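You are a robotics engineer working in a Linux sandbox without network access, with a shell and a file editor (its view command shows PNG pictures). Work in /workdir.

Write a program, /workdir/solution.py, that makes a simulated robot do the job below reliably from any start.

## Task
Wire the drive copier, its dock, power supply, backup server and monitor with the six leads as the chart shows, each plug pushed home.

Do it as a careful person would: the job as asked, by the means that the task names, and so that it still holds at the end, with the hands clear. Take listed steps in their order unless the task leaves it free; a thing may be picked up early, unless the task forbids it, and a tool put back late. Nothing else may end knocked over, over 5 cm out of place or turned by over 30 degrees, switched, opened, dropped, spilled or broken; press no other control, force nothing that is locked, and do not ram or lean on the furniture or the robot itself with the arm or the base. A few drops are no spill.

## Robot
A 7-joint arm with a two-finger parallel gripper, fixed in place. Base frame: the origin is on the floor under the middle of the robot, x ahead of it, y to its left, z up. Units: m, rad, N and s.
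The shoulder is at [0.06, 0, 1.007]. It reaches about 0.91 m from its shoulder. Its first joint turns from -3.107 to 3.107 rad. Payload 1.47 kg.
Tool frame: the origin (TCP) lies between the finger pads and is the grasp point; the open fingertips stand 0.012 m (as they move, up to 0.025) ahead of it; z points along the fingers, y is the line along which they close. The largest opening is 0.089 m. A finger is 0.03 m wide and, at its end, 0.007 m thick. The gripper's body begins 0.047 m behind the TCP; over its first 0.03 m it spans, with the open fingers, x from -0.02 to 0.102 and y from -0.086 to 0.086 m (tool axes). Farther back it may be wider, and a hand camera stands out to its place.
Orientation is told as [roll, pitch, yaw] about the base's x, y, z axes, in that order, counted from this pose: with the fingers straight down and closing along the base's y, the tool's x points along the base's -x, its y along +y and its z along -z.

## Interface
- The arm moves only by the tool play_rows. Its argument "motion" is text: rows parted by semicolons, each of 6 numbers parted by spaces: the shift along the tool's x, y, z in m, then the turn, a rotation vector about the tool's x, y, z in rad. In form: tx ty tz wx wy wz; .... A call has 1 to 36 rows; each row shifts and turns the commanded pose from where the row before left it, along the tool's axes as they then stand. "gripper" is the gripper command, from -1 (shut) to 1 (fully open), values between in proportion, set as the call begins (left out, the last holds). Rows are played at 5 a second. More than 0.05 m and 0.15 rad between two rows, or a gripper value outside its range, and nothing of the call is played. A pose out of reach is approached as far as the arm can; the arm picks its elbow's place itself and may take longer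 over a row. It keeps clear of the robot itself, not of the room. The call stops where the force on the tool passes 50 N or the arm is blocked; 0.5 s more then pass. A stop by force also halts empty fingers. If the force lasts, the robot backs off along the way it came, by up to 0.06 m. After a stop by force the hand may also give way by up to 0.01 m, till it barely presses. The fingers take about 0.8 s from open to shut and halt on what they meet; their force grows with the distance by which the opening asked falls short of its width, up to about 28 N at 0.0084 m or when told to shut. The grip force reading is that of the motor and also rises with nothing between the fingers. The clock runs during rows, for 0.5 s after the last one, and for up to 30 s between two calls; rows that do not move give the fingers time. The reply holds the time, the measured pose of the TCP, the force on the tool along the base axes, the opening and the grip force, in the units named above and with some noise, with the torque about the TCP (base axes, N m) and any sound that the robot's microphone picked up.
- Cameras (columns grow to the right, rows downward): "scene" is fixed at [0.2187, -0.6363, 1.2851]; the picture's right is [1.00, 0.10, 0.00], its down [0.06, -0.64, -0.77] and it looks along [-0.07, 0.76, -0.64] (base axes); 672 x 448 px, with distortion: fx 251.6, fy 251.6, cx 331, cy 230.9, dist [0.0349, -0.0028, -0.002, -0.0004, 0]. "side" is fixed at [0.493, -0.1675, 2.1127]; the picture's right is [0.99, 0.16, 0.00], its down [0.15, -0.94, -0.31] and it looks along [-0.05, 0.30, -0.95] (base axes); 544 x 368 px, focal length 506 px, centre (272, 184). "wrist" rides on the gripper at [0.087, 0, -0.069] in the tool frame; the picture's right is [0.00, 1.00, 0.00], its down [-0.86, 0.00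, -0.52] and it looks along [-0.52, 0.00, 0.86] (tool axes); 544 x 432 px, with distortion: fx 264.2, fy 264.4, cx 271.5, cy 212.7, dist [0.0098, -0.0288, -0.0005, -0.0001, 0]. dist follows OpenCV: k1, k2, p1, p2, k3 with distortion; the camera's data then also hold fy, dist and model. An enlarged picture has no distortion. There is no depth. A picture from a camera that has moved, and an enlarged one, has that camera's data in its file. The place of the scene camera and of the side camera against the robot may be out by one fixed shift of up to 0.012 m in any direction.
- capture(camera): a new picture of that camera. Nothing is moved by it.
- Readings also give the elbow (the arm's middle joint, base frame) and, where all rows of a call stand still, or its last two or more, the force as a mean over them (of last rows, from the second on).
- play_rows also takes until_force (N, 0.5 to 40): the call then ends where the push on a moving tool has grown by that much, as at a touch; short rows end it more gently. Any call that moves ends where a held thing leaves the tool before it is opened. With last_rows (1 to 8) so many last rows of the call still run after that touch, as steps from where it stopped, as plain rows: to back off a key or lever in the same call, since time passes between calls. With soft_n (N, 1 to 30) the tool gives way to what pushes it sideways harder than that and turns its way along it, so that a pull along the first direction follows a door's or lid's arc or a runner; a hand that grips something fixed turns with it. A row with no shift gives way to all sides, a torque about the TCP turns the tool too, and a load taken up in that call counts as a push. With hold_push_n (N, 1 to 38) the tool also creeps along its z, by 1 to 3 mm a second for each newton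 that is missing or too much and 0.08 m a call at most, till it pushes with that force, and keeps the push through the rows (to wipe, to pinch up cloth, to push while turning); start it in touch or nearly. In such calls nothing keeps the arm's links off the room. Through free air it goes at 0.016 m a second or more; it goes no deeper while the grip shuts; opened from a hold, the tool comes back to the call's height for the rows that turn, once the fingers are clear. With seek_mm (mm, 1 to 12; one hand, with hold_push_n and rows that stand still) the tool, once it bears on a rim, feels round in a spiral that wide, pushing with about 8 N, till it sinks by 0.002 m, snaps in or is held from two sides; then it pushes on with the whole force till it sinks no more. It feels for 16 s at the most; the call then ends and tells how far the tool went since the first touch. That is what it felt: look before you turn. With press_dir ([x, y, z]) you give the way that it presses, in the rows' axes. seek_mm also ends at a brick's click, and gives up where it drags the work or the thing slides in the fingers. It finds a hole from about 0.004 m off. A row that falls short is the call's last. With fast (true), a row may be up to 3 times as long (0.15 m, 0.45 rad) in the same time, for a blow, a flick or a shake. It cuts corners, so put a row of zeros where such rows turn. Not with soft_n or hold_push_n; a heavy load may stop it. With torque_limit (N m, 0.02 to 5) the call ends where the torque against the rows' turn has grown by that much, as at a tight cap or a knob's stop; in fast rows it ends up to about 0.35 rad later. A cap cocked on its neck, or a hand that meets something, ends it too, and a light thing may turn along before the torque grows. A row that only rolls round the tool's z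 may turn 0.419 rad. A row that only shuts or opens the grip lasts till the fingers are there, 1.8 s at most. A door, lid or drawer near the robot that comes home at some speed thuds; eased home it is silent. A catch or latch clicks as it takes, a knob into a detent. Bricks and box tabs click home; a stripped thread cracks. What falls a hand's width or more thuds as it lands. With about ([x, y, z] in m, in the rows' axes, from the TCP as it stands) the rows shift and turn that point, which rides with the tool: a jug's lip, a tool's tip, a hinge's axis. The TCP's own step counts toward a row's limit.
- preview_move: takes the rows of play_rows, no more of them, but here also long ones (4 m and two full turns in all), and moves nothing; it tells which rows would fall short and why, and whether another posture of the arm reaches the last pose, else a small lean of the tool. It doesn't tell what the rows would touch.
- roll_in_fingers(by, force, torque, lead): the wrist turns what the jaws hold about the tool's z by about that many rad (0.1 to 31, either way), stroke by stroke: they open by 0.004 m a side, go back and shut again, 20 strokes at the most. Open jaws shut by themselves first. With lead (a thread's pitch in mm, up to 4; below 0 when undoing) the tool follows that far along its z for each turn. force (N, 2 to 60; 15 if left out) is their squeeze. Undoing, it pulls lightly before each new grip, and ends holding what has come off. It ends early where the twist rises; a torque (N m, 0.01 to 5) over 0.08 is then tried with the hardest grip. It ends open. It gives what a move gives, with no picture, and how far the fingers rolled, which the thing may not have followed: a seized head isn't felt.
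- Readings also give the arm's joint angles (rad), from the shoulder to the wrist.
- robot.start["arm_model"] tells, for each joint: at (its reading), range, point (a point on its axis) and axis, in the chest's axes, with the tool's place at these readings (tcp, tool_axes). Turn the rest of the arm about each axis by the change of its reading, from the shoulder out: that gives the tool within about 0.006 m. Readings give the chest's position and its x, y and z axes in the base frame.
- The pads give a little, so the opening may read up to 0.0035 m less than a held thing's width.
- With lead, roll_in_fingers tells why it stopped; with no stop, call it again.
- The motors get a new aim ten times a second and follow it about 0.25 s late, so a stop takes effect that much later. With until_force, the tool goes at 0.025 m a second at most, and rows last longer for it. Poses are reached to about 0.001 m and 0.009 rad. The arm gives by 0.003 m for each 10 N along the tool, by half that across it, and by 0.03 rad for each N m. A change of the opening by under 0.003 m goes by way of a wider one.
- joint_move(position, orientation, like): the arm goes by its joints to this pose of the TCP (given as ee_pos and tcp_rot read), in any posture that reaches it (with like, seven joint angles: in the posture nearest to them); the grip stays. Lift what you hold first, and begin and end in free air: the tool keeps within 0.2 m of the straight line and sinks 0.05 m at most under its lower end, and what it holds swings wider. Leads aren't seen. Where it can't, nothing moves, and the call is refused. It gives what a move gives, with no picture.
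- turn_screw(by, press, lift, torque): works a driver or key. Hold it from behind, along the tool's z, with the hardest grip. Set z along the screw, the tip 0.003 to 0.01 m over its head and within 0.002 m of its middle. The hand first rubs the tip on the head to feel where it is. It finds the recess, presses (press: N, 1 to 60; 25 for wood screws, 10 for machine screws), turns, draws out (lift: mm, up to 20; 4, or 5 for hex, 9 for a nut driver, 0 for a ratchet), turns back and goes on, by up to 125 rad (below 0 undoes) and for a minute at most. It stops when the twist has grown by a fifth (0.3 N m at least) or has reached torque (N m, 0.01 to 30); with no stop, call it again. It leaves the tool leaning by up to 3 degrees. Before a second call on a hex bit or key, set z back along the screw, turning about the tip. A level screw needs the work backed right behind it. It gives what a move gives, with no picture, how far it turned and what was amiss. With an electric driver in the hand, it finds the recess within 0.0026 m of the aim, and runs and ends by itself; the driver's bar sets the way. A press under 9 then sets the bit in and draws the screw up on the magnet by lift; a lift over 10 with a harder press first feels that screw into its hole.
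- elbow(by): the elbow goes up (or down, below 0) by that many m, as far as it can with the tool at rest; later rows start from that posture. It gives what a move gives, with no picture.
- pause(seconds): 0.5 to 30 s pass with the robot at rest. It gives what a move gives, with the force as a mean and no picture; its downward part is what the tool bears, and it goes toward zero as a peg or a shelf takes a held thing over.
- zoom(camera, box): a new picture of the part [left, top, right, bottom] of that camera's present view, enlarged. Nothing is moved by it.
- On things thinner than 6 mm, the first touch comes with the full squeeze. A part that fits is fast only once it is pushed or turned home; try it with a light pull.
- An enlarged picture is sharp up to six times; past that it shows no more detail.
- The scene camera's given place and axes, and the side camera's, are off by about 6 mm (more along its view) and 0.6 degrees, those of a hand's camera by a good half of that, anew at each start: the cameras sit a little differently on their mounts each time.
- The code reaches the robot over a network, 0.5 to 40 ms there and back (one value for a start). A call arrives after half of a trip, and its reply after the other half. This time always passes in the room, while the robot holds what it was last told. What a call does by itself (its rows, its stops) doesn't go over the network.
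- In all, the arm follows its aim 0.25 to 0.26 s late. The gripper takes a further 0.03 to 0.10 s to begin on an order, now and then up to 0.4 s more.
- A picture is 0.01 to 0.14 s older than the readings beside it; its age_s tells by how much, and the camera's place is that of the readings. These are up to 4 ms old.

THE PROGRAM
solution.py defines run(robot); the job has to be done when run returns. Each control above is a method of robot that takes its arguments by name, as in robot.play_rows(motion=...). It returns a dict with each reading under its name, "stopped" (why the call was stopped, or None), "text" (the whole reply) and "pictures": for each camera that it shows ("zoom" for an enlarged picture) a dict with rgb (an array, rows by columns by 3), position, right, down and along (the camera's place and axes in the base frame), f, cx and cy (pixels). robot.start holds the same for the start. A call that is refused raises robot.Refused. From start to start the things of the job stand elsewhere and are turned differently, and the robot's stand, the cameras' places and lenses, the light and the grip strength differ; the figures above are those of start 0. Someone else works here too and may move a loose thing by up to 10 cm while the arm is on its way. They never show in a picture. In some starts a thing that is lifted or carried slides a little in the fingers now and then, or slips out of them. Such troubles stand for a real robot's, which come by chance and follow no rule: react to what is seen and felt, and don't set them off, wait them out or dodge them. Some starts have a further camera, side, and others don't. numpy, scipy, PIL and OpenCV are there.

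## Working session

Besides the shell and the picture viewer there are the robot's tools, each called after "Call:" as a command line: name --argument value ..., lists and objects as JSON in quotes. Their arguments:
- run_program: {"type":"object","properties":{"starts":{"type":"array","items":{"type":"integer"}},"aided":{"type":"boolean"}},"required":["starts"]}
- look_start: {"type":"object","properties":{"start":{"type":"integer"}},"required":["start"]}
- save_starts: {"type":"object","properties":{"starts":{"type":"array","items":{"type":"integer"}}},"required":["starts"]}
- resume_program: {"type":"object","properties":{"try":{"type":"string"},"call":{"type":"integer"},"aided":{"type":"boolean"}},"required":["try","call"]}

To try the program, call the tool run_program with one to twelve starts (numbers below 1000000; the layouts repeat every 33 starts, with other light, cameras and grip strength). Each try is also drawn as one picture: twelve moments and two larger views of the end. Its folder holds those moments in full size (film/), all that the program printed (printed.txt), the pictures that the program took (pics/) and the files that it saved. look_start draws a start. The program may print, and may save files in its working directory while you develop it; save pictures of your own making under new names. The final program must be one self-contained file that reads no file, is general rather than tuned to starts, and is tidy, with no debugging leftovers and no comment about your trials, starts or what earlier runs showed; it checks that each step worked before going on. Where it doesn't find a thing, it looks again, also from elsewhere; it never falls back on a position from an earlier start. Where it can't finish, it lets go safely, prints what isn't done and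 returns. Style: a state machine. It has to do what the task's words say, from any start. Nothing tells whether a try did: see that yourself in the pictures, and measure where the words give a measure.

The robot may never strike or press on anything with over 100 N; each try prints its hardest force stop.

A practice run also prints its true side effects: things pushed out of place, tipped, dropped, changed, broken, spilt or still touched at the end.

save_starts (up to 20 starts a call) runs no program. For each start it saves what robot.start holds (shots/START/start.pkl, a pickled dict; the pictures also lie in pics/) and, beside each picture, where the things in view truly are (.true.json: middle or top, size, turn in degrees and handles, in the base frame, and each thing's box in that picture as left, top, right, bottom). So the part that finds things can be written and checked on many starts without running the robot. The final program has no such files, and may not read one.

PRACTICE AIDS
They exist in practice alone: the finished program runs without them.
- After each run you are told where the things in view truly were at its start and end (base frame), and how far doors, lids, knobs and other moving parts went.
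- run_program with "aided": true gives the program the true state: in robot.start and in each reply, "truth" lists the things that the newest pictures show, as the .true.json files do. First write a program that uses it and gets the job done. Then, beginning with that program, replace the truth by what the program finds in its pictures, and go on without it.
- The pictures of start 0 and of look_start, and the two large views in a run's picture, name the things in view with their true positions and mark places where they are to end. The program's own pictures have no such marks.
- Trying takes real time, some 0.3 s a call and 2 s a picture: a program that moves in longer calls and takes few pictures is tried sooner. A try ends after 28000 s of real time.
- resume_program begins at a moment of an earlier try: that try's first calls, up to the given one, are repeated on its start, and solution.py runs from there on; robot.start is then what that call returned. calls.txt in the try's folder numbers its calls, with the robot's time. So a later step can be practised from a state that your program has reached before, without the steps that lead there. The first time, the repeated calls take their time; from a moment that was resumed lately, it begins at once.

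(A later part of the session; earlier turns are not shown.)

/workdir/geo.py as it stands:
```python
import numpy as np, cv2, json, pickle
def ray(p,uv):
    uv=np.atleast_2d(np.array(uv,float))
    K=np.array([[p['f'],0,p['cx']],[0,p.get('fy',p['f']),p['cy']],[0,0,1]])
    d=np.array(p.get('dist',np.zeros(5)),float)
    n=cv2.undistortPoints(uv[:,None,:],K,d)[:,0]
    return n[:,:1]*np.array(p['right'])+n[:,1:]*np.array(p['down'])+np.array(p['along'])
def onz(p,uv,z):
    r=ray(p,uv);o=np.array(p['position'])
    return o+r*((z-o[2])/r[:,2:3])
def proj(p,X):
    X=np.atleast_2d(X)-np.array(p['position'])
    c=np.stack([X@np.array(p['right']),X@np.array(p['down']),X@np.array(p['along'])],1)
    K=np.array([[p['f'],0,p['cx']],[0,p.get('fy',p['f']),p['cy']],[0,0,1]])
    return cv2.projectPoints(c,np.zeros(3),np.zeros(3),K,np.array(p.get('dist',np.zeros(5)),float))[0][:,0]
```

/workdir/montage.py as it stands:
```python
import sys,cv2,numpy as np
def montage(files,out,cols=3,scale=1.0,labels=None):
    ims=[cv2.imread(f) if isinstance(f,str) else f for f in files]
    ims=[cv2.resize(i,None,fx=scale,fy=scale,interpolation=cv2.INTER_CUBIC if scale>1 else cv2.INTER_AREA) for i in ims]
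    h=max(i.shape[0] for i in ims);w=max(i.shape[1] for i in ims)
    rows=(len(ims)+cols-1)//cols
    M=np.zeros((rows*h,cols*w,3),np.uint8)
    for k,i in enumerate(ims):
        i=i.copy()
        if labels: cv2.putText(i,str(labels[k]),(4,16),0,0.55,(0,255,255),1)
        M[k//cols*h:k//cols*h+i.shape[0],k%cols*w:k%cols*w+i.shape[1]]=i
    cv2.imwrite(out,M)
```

View /workdir/v/a.png

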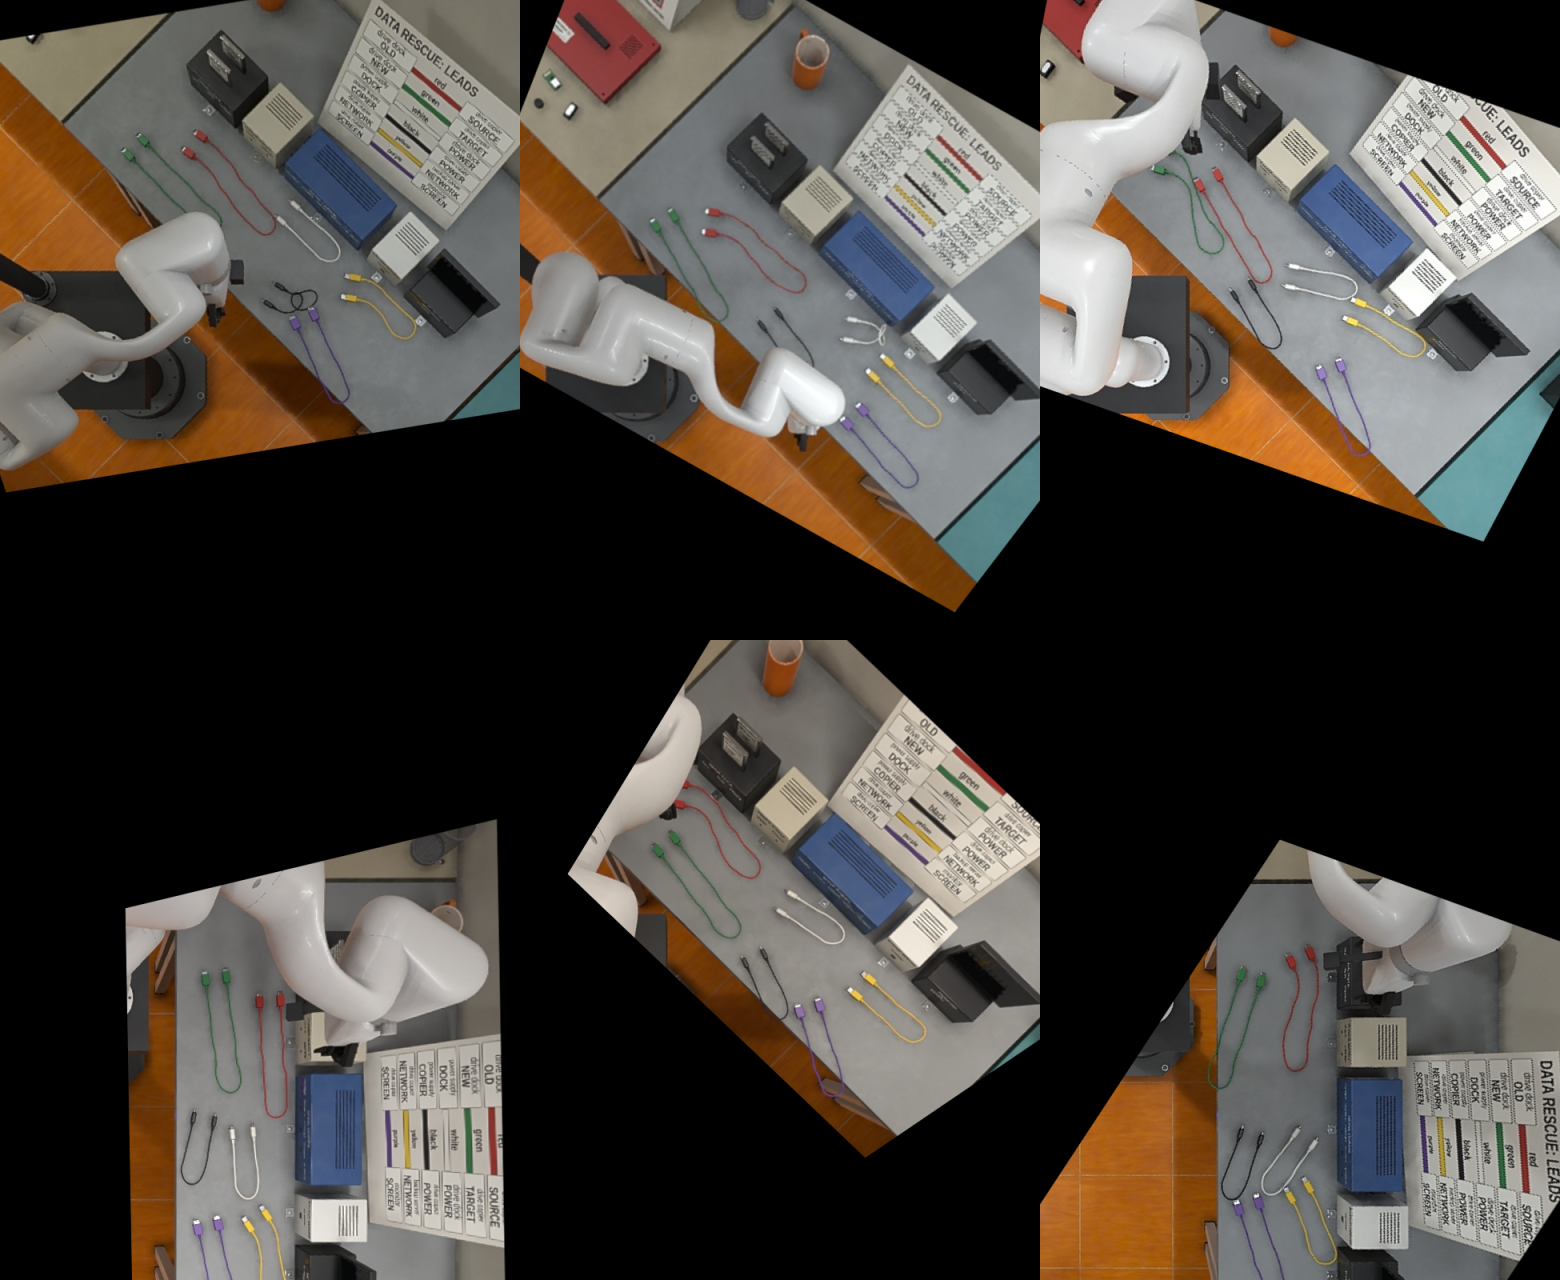

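```bash
cd /workdir; cat > x_base.py <<'E'
import numpy as np, cv2, pickle, time
from scipy.spatial.transform import Rotation as Rot
R0=np.diag([-1.,1,-1])
def rot_of(rpy): return Rot.from_euler('xyz',rpy).as_matrix()@R0
def tool(yaw,tilt=0.): return Rot.from_euler('z',yaw).as_matrix()@Rot.from_euler('y',-tilt).as_matrix()@R0
class Arm:
    def __init__(s,robot):
        s.r=robot; s.note(robot.start); s.log=[]
    def note(s,r):
        s.last=r; s.p=np.array(r['ee_pos']); s.R=rot_of(r['tcp_rot']); return r
    def rows(s,p,R,step=0.04,turn=0.12):
        w=Rot.from_matrix(s.R.T@R).as_rotvec()
        n=max(1,int(np.ceil(max(np.linalg.norm(p-s.p)/step,np.linalg.norm(w)/turn))))
        out=[];Rc=s.R.copy()
        for i in range(n):
            out.append(np.r_[Rc.T@(p-s.p)/n,w/n]); Rc=Rc@Rot.from_rotvec(w/n).as_matrix()
        return out
    def play(s,rows,**k):
        for i in range(0,len(rows),36):
            r=s.note(s.r.play_rows(motion='; '.join(' '.join('%.6f'%v for v in x) for x in rows[i:i+36]),**k))
        return r
    def go(s,p,R,step=0.04,**k):
        p=np.array(p,float)
        t=time.time()
        r=s.play(s.rows(p,R,step),**k)
        print('go',np.round(p,4),'err mm',np.round((s.p-p)*1e3,2),np.round(Rot.from_matrix(R.T@s.R).as_rotvec(),4),r['stopped'],list(r.get('pictures',{})),r['time'],r['force'],r['width'],round(time.time()-t,2))
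        return r
    def pic(s,tag,box=None):
        t=time.time()
        r=s.r.capture(camera='wrist') if box is None else s.r.zoom(camera='wrist',box=box)
        p=list(r['pictures'].values())[0]
        s.log.append((tag,p,{k:v for k,v in r.items() if k!='pictures'},s.p.copy(),s.R.copy()))
        print(tag,list(r['pictures']),p['rgb'].shape,{k:v for k,v in p.items() if k!='rgb'},repr(r['text']),round(time.time()-t,2))
        return p
    def save(s): pickle.dump(s.log,open('log.pkl','wb'))
E
cat x_base.py > solution.py; cat >> solution.py <<'E'
def run(robot):
    A=Arm(robot)
    yaw=np.radians(45.6); n=np.array([np.cos(yaw),np.sin(yaw),0]); u=np.array([n[1],-n[0],0]); z=np.array([0,0,1.])
    O=np.array([0.318,0.620,0.74])+0.012*n
    r=A.go(O+0.4*u-0.15*n+0.3*z,tool(yaw,0.3)); print(r['text'])
    A.pic('chart')
    A.pic('chartz',[136,216,408,432])
    for k,d in enumerate([0,0.15,0.28,0.38,0.6,0.745]):
        A.go(O+d*u-0.07*n+0.13*z,tool(yaw,0.6))
        A.pic('dev%d'%k)
        A.pic('devz%d'%k,[136,20,408,236])
    A.go(O+0.4*u-0.15*n+0.2*z,tool(yaw,0))
    for name,c,a in [('yellow',[0.681,0.171],169),('purple',[0.563,0.095],115),('black',[0.487,0.153],148),('white',[0.522,0.357],138),('red',[0.29,0.528],144)]:
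        a=np.radians(a); 
        A.go(np.r_[c,0.74+0.12],tool(a,0))
        A.pic(name)
        A.pic(name+'z',[170,60,374,222])
    print(A.last['text'])
    A.save()
E
```

```text
(no output)
```

Call:
run_program --starts '[0]'

```text
start 0: the program ran to its end; ended at 18 s after 37 calls; force stops 0; side effects: none; picture: runs/003_start0/film.png
truly, at the start (base frame, m): red lead middle [0.399, 0.411, 0.742]; red plug middle [0.275, 0.507, 0.745], turned 54.0 degrees; red plug middle [0.306, 0.549, 0.745], turned 54.0 degrees; green lead middle [0.256, 0.407, 0.742]; green plug middle [0.125, 0.501, 0.745], turned 45.0 degrees; green plug middle [0.162, 0.538, 0.745], turned 45.0 degrees; white lead middle [0.596, 0.291, 0.743]; white plug middle [0.505, 0.338, 0.746], turned 48.0 degrees; white plug middle [0.54, 0.377, 0.746], turned 48.0 degrees; black lead middle [0.549, 0.138, 0.745]; black plug middle [0.473, 0.131, 0.746], turned 58.0 degrees; black plug middle [0.501, 0.175, 0.746], turned 58.0 degrees; yellow lead middle [0.776, 0.113, 0.743]; yellow plug middle [0.676, 0.146, 0.746], turned 79.0 degrees; yellow plug middle [0.686, 0.197, 0.746], turned 79.0 degrees; purple lead middle [0.618, -0.024, 0.743]
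truly, at the end (base frame, m): red lead middle [0.399, 0.411, 0.742]; red plug middle [0.275, 0.507, 0.745], turned 54.0 degrees; red plug middle [0.306, 0.549, 0.745], turned 54.0 degrees; green lead middle [0.256, 0.407, 0.742]; green plug middle [0.125, 0.501, 0.745], turned 45.0 degrees; green plug middle [0.162, 0.538, 0.745], turned 45.0 degrees; white lead middle [0.596, 0.291, 0.743]; white plug middle [0.505, 0.338, 0.746], turned 48.0 degrees; white plug middle [0.54, 0.377, 0.746], turned 48.0 degrees; black lead middle [0.549, 0.138, 0.745]; black plug middle [0.473, 0.131, 0.746], turned 58.0 degrees; black plug middle [0.501, 0.175, 0.746], turned 58.0 degrees; yellow lead middle [0.776, 0.113, 0.743]; yellow plug middle [0.676, 0.146, 0.746], turned 79.0 degrees; yellow plug middle [0.686, 0.197, 0.746], turned 79.0 degrees; purple lead middle [0.618, -0.024, 0.743]
023} 'taken' 1.26
blackz ['zoom'] (435, 544, 3) {'position': array([0.5022, 0.1511, 0.996 ]), 'right': array([-0.9154,  0.4025,  0.0041]), 'down': array([0.3465, 0.7827, 0.5171]), 'along': array([ 0.2049,  0.4748, -0.856 ]), 'f': 703.9, 'cx': 270.5, 'cy': 408.6, 'age_s': 0.02} '2.66 times; it has an f, cx and cy of its own' 0.6
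go [0.522 0.357 0.86 ] err mm [  14.5 -125.7   66.2] [-0.0017 -0.0013  1.2516] None [] 17.3 [-0.1, 0.6, 0.7] 0.0889 0.62
white ['wrist'] (432, 544, 3) {'position': array([0.5022, 0.1511, 0.996 ]), 'right': array([-0.9154,  0.4025,  0.0042]), 'down': array([0.3465, 0.7826, 0.5171]), 'along': array([ 0.2048,  0.4748, -0.8559]), 'f': 264.2, 'cx': 271.5, 'cy': 212.7, 'fy': 264.4, 'dist': array([ 0.0098, -0.0288, -0.0005, -0.0001,  0.    ]), 'model': 'radial', 'age_s': 0.037} 'taken' 0.88
whitez ['zoom'] (435, 544, 3) {'position': array([0.5022, 0.1511, 0.996 ]), 'right': array([-0.9154,  0.4025,  0.0042]), 'down': array([0.3465, 0.7826, 0.5171]), 'along': array([ 0.2048,  0.4748, -0.8559]), 'f': 703.9, 'cx': 270.5, 'cy': 408.6, 'age_s': 0.033} '2.66 times; it has an f, cx and cy of its own' 0.66
go [0.29  0.528 0.86 ] err mm [ 245.3 -295.8   65.3] [-3.0000e-04 -3.0000e-03  1.3563e+00] None [] 18.1 [0.5, -0.6, -0.4] 0.0889 0.66
red ['wrist'] (432, 544, 3) {'position': array([0.5011, 0.1521, 0.995 ]), 'right': array([-0.9155,  0.4023,  0.0044]), 'down': array([0.3462, 0.7824, 0.5177]), 'along': array([ 0.2049,  0.4754, -0.8556]), 'f': 264.2, 'cx': 271.5, 'cy': 212.7, 'fy': 264.4, 'dist': array([ 0.0098, -0.0288, -0.0005, -0.0001,  0.    ]), 'model': 'radial', 'age_s': 0.027} 'taken' 0.89
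redz ['zoom'] (435, 544, 3) {'position': array([0.5011, 0.1521, 0.995 ]), 'right': array([-0.9155,  0.4023,  0.0044]), 'down': array([0.3462, 0.7825, 0.5176]), 'along': array([ 0.2048,  0.4753, -0.8556]), 'f': 703.9, 'cx': 270.5, 'cy': 408.6, 'age_s': 0.033} '2.66 times; it has an f, cx and cy of its own' 0.65
time: 18.1
ee_pos: [0.5353, 0.2322, 0.9253]
tcp_rot: [0.002, -0.002, 1.157]
force: [0.5, -0.6, -0.4]
ft_torque: [0.01, 0.0, 0.03]
width: 0.0889
grip_force: 0.0
joint angles: [2.67, -1.696, -1.037, 1.756, -1.604, 2.115, -3.058]
elbow: [0.3402, -0.0909, 0.9956]
out of reach, approached as far as the arm can: row 1 (row 1: joint 7 at its end (1 is at the shoulder); short by 0.03 m and 0.105 rad)
joints allow a turn about the tool's z of: [6.109, 0.0]
chest position: [0.0001, -0.0, 1.0071]
chest axes: [[1.0, 0.0, 0.0], [0.0, 1.0, 0.0], [0.0, 0.0, 1.0]]
```

```bash
cd /workdir; ls runs/003_start0 runs/003_start0/pics; grep '^go' runs/003_start0/printed.txt; head -20 runs/003_start0/printed.txt | cut -c1-300; cat runs/003_start0/calls.txt | cut -c1-200 | head
```

```text
runs/003_start0:
calls.txt
film
film.png
log.pkl
pics
printed.txt
solution.py

runs/003_start0/pics:
000_scene.json
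000_scene.png
000_side.json
000_side.png
000_wrist.json
000_wrist.png
002_wrist.json
002_wrist.png
003_zoom.json
003_zoom.png
006_wrist.json
006_wrist.png
007_zoom.json
007_zoom.png
009_wrist.json
009_wrist.png
010_zoom.json
010_zoom.png
012_wrist.json
012_wrist.png
013_zoom.json
013_zoom.png
015_wrist.json
015_wrist.png
016_zoom.json
016_zoom.png
019_wrist.json
019_wrist.png
020_zoom.json
020_zoom.png
022_wrist.json
022_wrist.png
023_zoom.json
023_zoom.png
026_wrist.json
026_wrist.png
027_zoom.json
027_zoom.png
029_wrist.json
029_wrist.png
030_zoom.json
030_zoom.png
033_wrist.json
033_wrist.png
034_zoom.json
034_zoom.png
036_wrist.json
036_wrist.png
037_zoom.json
037_zoom.png
039_wrist.json
039_wrist.png
040_zoom.json
040_zoom.png
go [0.5072 0.2415 1.04  ] err mm [ 0.46  0.56 -0.3 ] [-0.0009 -0.     -0.003 ] None [] 2.3 [0.2, -0.2, -0.3] 0.0889 1.59
go [0.2774 0.5786 0.87  ] err mm [ 33.18 -49.96  25.3 ] [ 0.0008  0.041  -0.0018] None [] 5.2 [0.3, 0.6, -0.3] 0.0889 2.66
go [0.3846 0.4736 0.87  ] err mm [-1.49 -0.01  0.  ] [ 0.0002  0.007  -0.0026] None [] 6.4 [-0.2, 0.0, 0.1] 0.0889 1.02
go [0.4775 0.3827 0.87  ] err mm [ 1.73 -2.45 -0.6 ] [-0.0011 -0.      0.0057] None [] 7.8 [-0.5, -0.1, -0.2] 0.0889 0.97
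go [0.5489 0.3127 0.87  ] err mm [-0.62  1.71 -0.6 ] [ 0.0009 -0.006  -0.0001] None [] 9.0 [-0.2, -0.1, 0.4] 0.0889 0.89
go [0.7061 0.1588 0.87  ] err mm [-3.9   1.94 -0.8 ] [-0.0001  0.005  -0.0001] None [] 10.9 [0.8, -0.1, -0.1] 0.0889 1.42
go [0.8097 0.0573 0.87  ] err mm [-107.3   103.49   -0.7 ] [ 0.0008  0.005  -0.0018] None [] 11.7 [0.5, -0.5, -0.7] 0.0889 0.63
go [0.5072 0.2415 0.94  ] err mm [ 0.46  1.06 -0.2 ] [ 0.003  -0.005   0.0029] None [] 13.5 [0.0, 0.8, 0.9] 0.0889 1.26
go [0.681 0.171 0.86 ] err mm [-144.4   60.3   65.7] [-7.0000e-04 -8.2000e-03  1.7906e+00] None [] 14.9 [0.1, 0.1, -0.3] 0.0889 1.17
go [0.563 0.095 0.86 ] err mm [-26.4 136.3  66.2] [-0.0019 -0.0009  0.8501] None [] 15.7 [-0.3, -0.3, -0.3] 0.0889 0.73
go [0.487 0.153 0.86 ] err mm [49.5 78.3 66.2] [-1.6000e-03 -1.4000e-03  1.4261e+00] None [] 16.5 [-0.9, -0.9, -0.6] 0.0889 0.76
go [0.522 0.357 0.86 ] err mm [  14.5 -125.7   66.2] [-0.0017 -0.0013  1.2516] None [] 17.3 [-0.1, 0.6, 0.7] 0.0889 0.62
go [0.29  0.528 0.86 ] err mm [ 245.3 -295.8   65.3] [-3.0000e-04 -3.0000e-03  1.3563e+00] None [] 18.1 [0.5, -0.6, -0.4] 0.0889 0.66
go [0.5072 0.2415 1.04  ] err mm [ 0.46  0.56 -0.3 ] [-0.0009 -0.     -0.003 ] None [] 2.3 [0.2, -0.2, -0.3] 0.0889 1.59
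time: 2.3
ee_pos: [0.5077, 0.2421, 1.0397]
tcp_rot: [0.0, -0.3, 0.799]
force: [0.2, -0.2, -0.3]
ft_torque: [0.01, 0.04, -0.01]
width: 0.0889
grip_force: 0.1
joint angles: [1.944, -0.532, -1.255, 2.021, -0.543, 1.037, -3.065]
elbow: [0.1548, -0.1064, 1.2666]
joints allow a turn about the tool's z of: [6.283, -0.349]
chest position: [0.0002, -0.0, 1.0071]
chest axes: [[1.0, 0.0, 0.0], [0.0, 1.0, 0.0], [0.0, 0.0, 1.0]]
chart ['wrist'] (432, 544, 3) {'position': array([0.4362, 0.1671, 1.0806]), 'right': array([-0.7159,  0.6983,  0.0013]), 'down': array([0.4655, 0.4758, 0.7463]), 'along': array([ 0.5205,  0.5349, -0.6656]), 'f': 264.2, 'cx': 271.5, 'cy': 212.7, 'fy': 264.4, 'dist': array([ 0.0098, -0.0288, -0.0005, 
chartz ['zoom'] (435, 544, 3) {'position': array([0.4362, 0.167 , 1.0806]), 'right': array([-0.7159,  0.6983,  0.0015]), 'down': array([0.4655, 0.4755, 0.7465]), 'along': array([ 0.5205,  0.5351, -0.6655]), 'f': 518.1, 'cx': 270.8, 'cy': -5.1, 'age_s': 0.041} '1.96 times; it has an f, cx and cy of i
go [0.2774 0.5786 0.87  ] err mm [ 33.18 -49.96  25.3 ] [ 0.0008  0.041  -0.0018] None [] 5.2 [0.3, 0.6, -0.3] 0.0889 2.66
dev0 ['wrist'] (432, 544, 3) {'position': array([0.2338, 0.4489, 0.9086]), 'right': array([-7.148e-01,  6.994e-01,  1.000e-04]), 'down': array([0.3173, 0.3241, 0.8913]), 'along': array([ 0.6232,  0.6371, -0.4536]), 'f': 264.2, 'cx': 271.5, 'cy': 212.7, 'fy': 264.4, 'dist': array([ 0.0098, -0.0288, -
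devz0 ['zoom'] (435, 544, 3) {'position': array([0.2338, 0.4489, 0.9086]), 'right': array([-0.7148,  0.6994,  0.    ]), 'down': array([0.3171, 0.3242, 0.8913]), 'along': array([ 0.6233,  0.6371, -0.4535]), 'f': 523.1, 'cx': 270.9, 'cy': 386.9, 'age_s': 0.041} '1.98 times; it has an f, cx and cy of i
go [0.3846 0.4736 0.87  ] err mm [-1.49 -0.01  0.  ] [ 0.0002  0.007  -0.0026] None [] 6.4 [-0.2, 0.0, 0.1] 0.0889 1.02
dev1 ['wrist'] (432, 544, 3) {'position': array([0.3064, 0.3936, 0.8791]), 'right': array([-7.156e-01,  6.985e-01,  6.000e-04]), 'down': array([0.294 , 0.3006, 0.9073]), 'along': array([ 0.6335,  0.6494, -0.4205]), 'f': 264.2, 'cx': 271.5, 'cy': 212.7, 'fy': 264.4, 'dist': array([ 0.0098, -0.0288, -
1 2.3 s play_rows
2 2.3 s capture
3 2.4 s zoom
4 5.2 s play_rows
5 5.2 s capture
6 5.3 s zoom
7 6.4 s play_rows
8 6.4 s capture
9 6.5 s zoom
10 7.8 s play_rows
```

View /workdir/runs/003_start0/film.png

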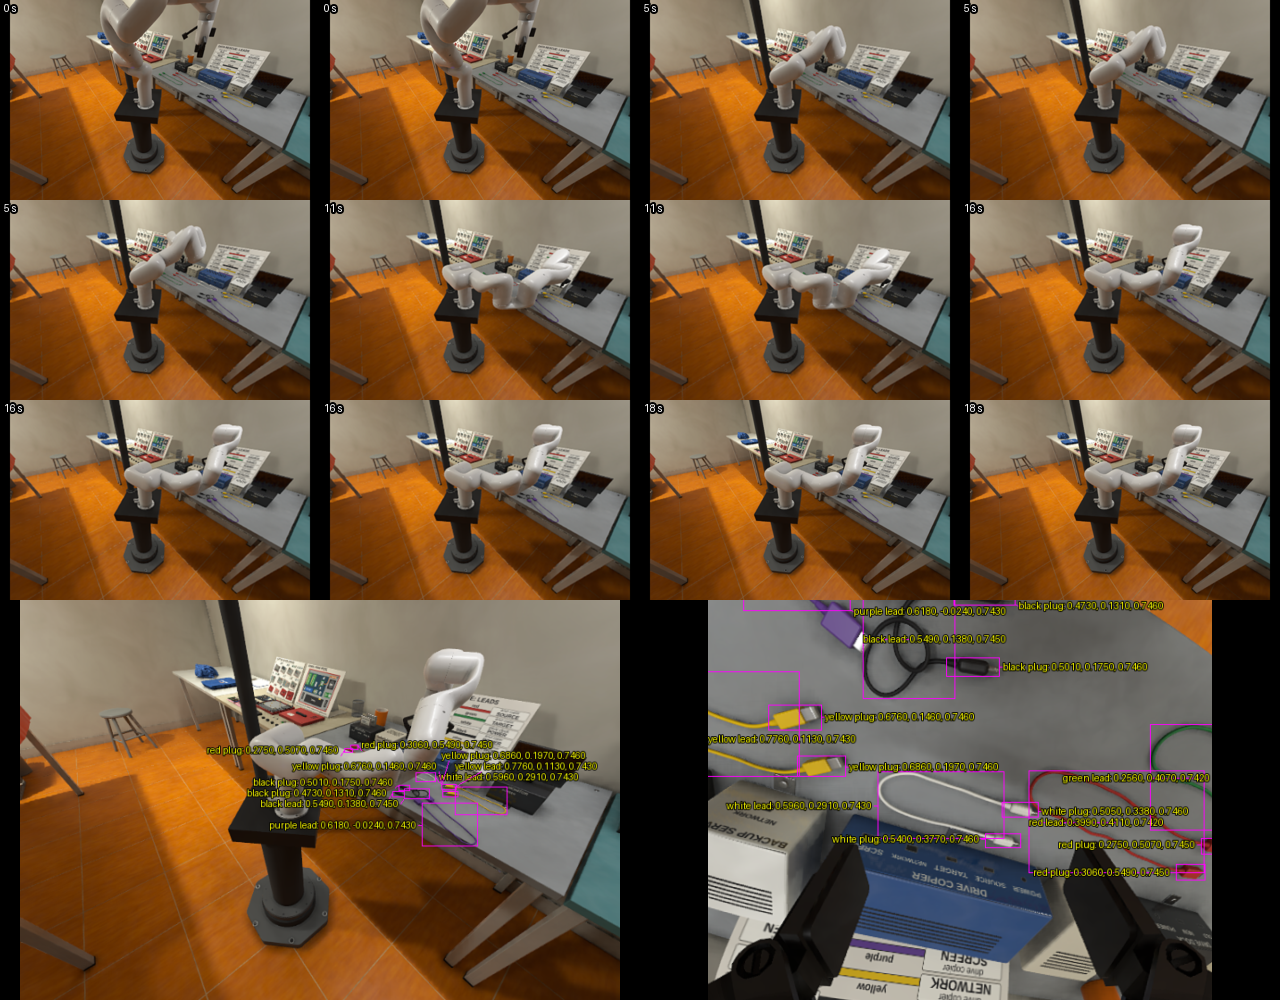

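```bash
cd /workdir; python3 -c "
from montage import *
import glob
F=sorted(glob.glob('runs/003_start0/pics/0*.png'))[3:]
ims=[cv2.imread(f)[::-1,::-1] for f in F]
montage(ims[:12],'v/a.png',4,0.9,[f[-13:] for f in F])
"
```

```text
(no output)
```

View /workdir/v/a.png

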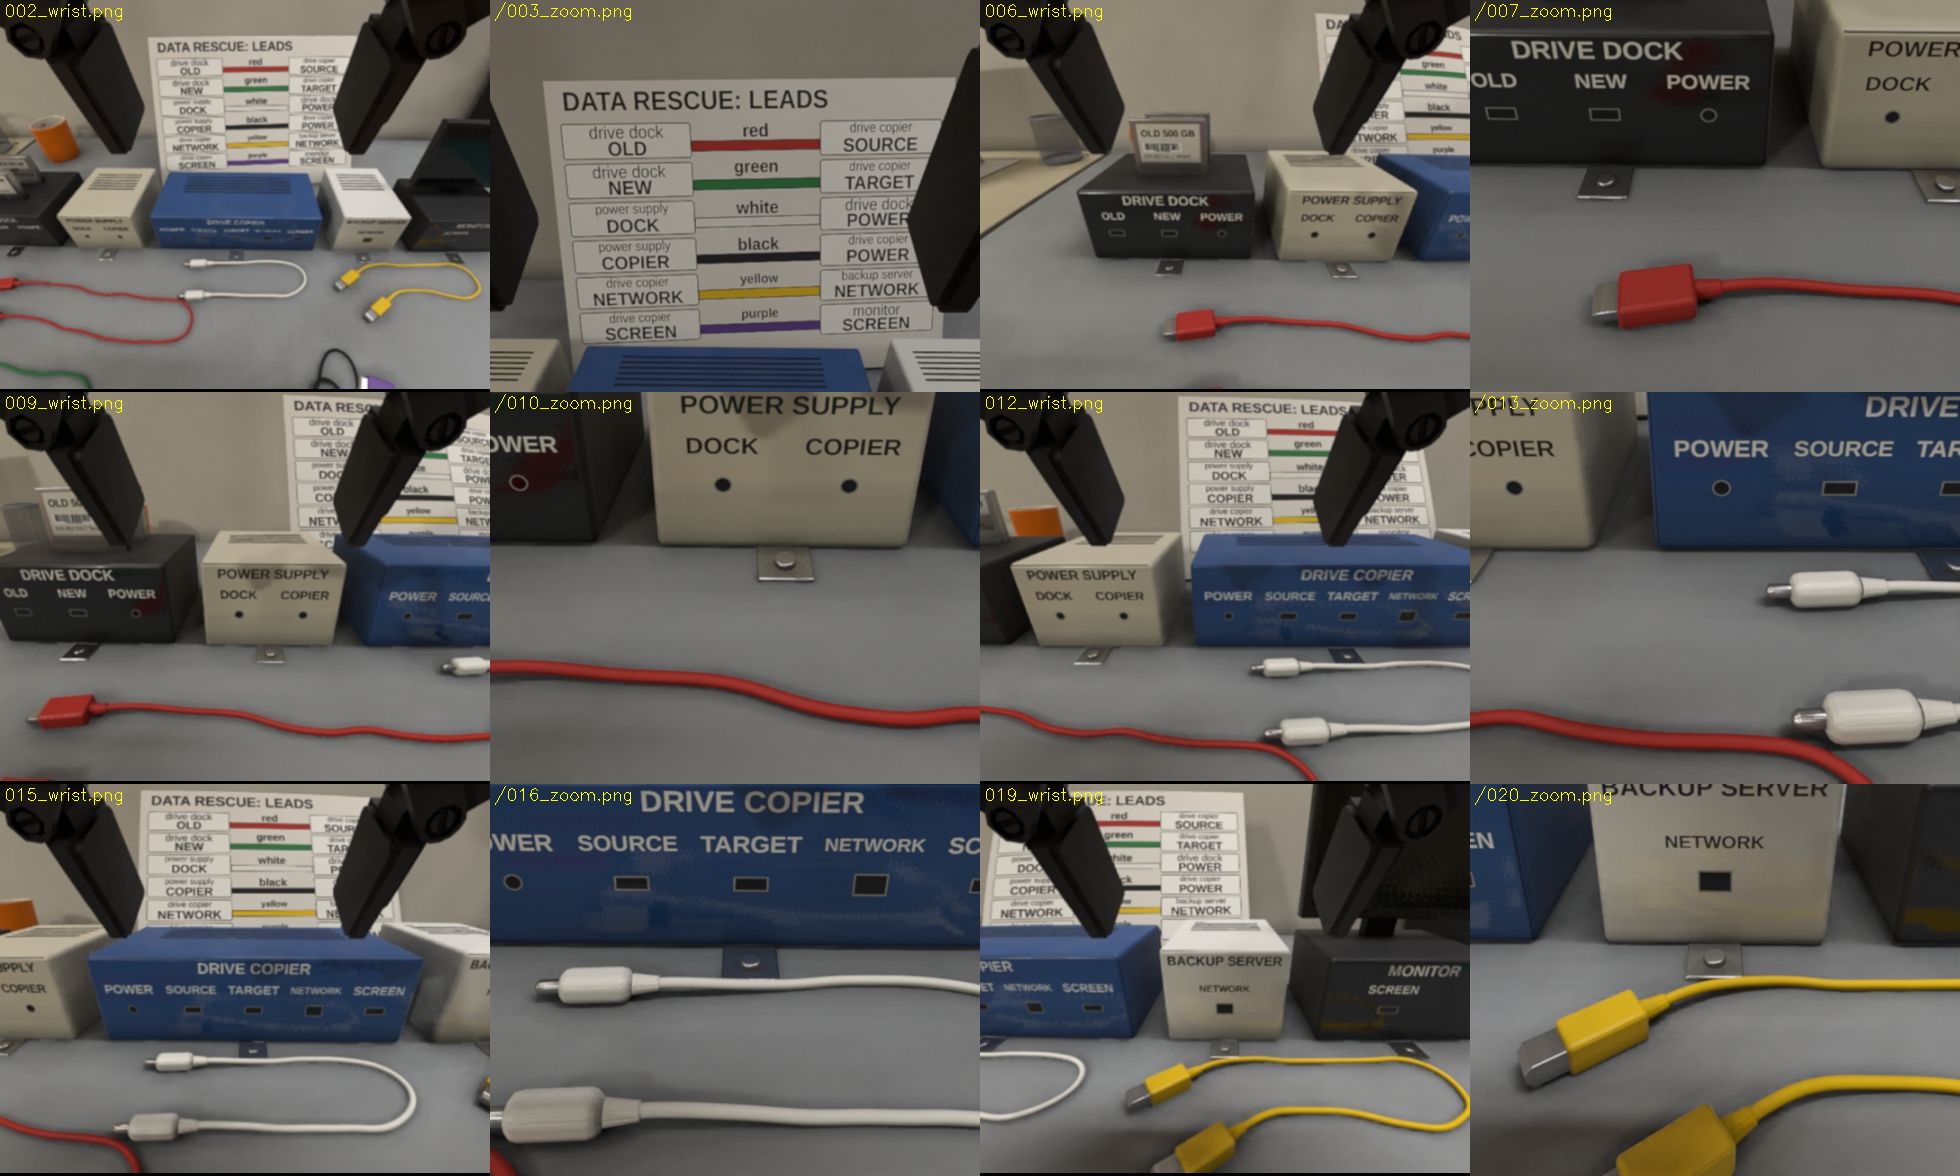

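```bash
cd /workdir; grep -n "out of reach" runs/003_start0/printed.txt | cut -c1-250; python3 - <<'E'
from geo import *
from montage import montage
L=pickle.load(open('runs/003_start0/log.pkl','rb'))
yaw=np.radians(45.6); n=np.array([np.cos(yaw),np.sin(yaw),0]); u=np.array([n[1],-n[0],0]); z=np.array([0,0,1.])
O=np.array([0.318,0.620,0.74])+0.012*n
ims=[]
for tag,p,r,_,_ in L:
    if tag.startswith('dev') and 'z' not in tag and tag!='dev5':
        us=np.arange(-0.1,0.85,0.0005);zs=np.arange(0.1,-0.01,-0.0005)
        U,Z=np.meshgrid(us,zs);X=O+U.reshape(-1,1)*u+Z.reshape(-1,1)*z
        uv=proj(p,X).reshape(len(zs),len(us),2).astype(np.float32)
        c=(X-p['position']);ok=((c@p['along'])/np.linalg.norm(c,axis=1)>0.55).reshape(U.shape)
        im=cv2.remap(p['rgb'][...,::-1],uv[...,0],uv[...,1],cv2.INTER_CUBIC)*ok[...,None].astype(np.uint8)
        for k in range(0,1900,100): cv2.line(im,(k,210),(k,220),(0,255,255))
        cv2.line(im,(0,200),(1900,200),(0,255,255))
        ims.append(im)
montage(ims,'v/a.png',1)
E
```

```text
59:out of reach, approached as far as the arm can: row 1 (row 1: joint 7 at its end (1 is at the shoulder); short by 0.03 m and 0.105 rad)
```

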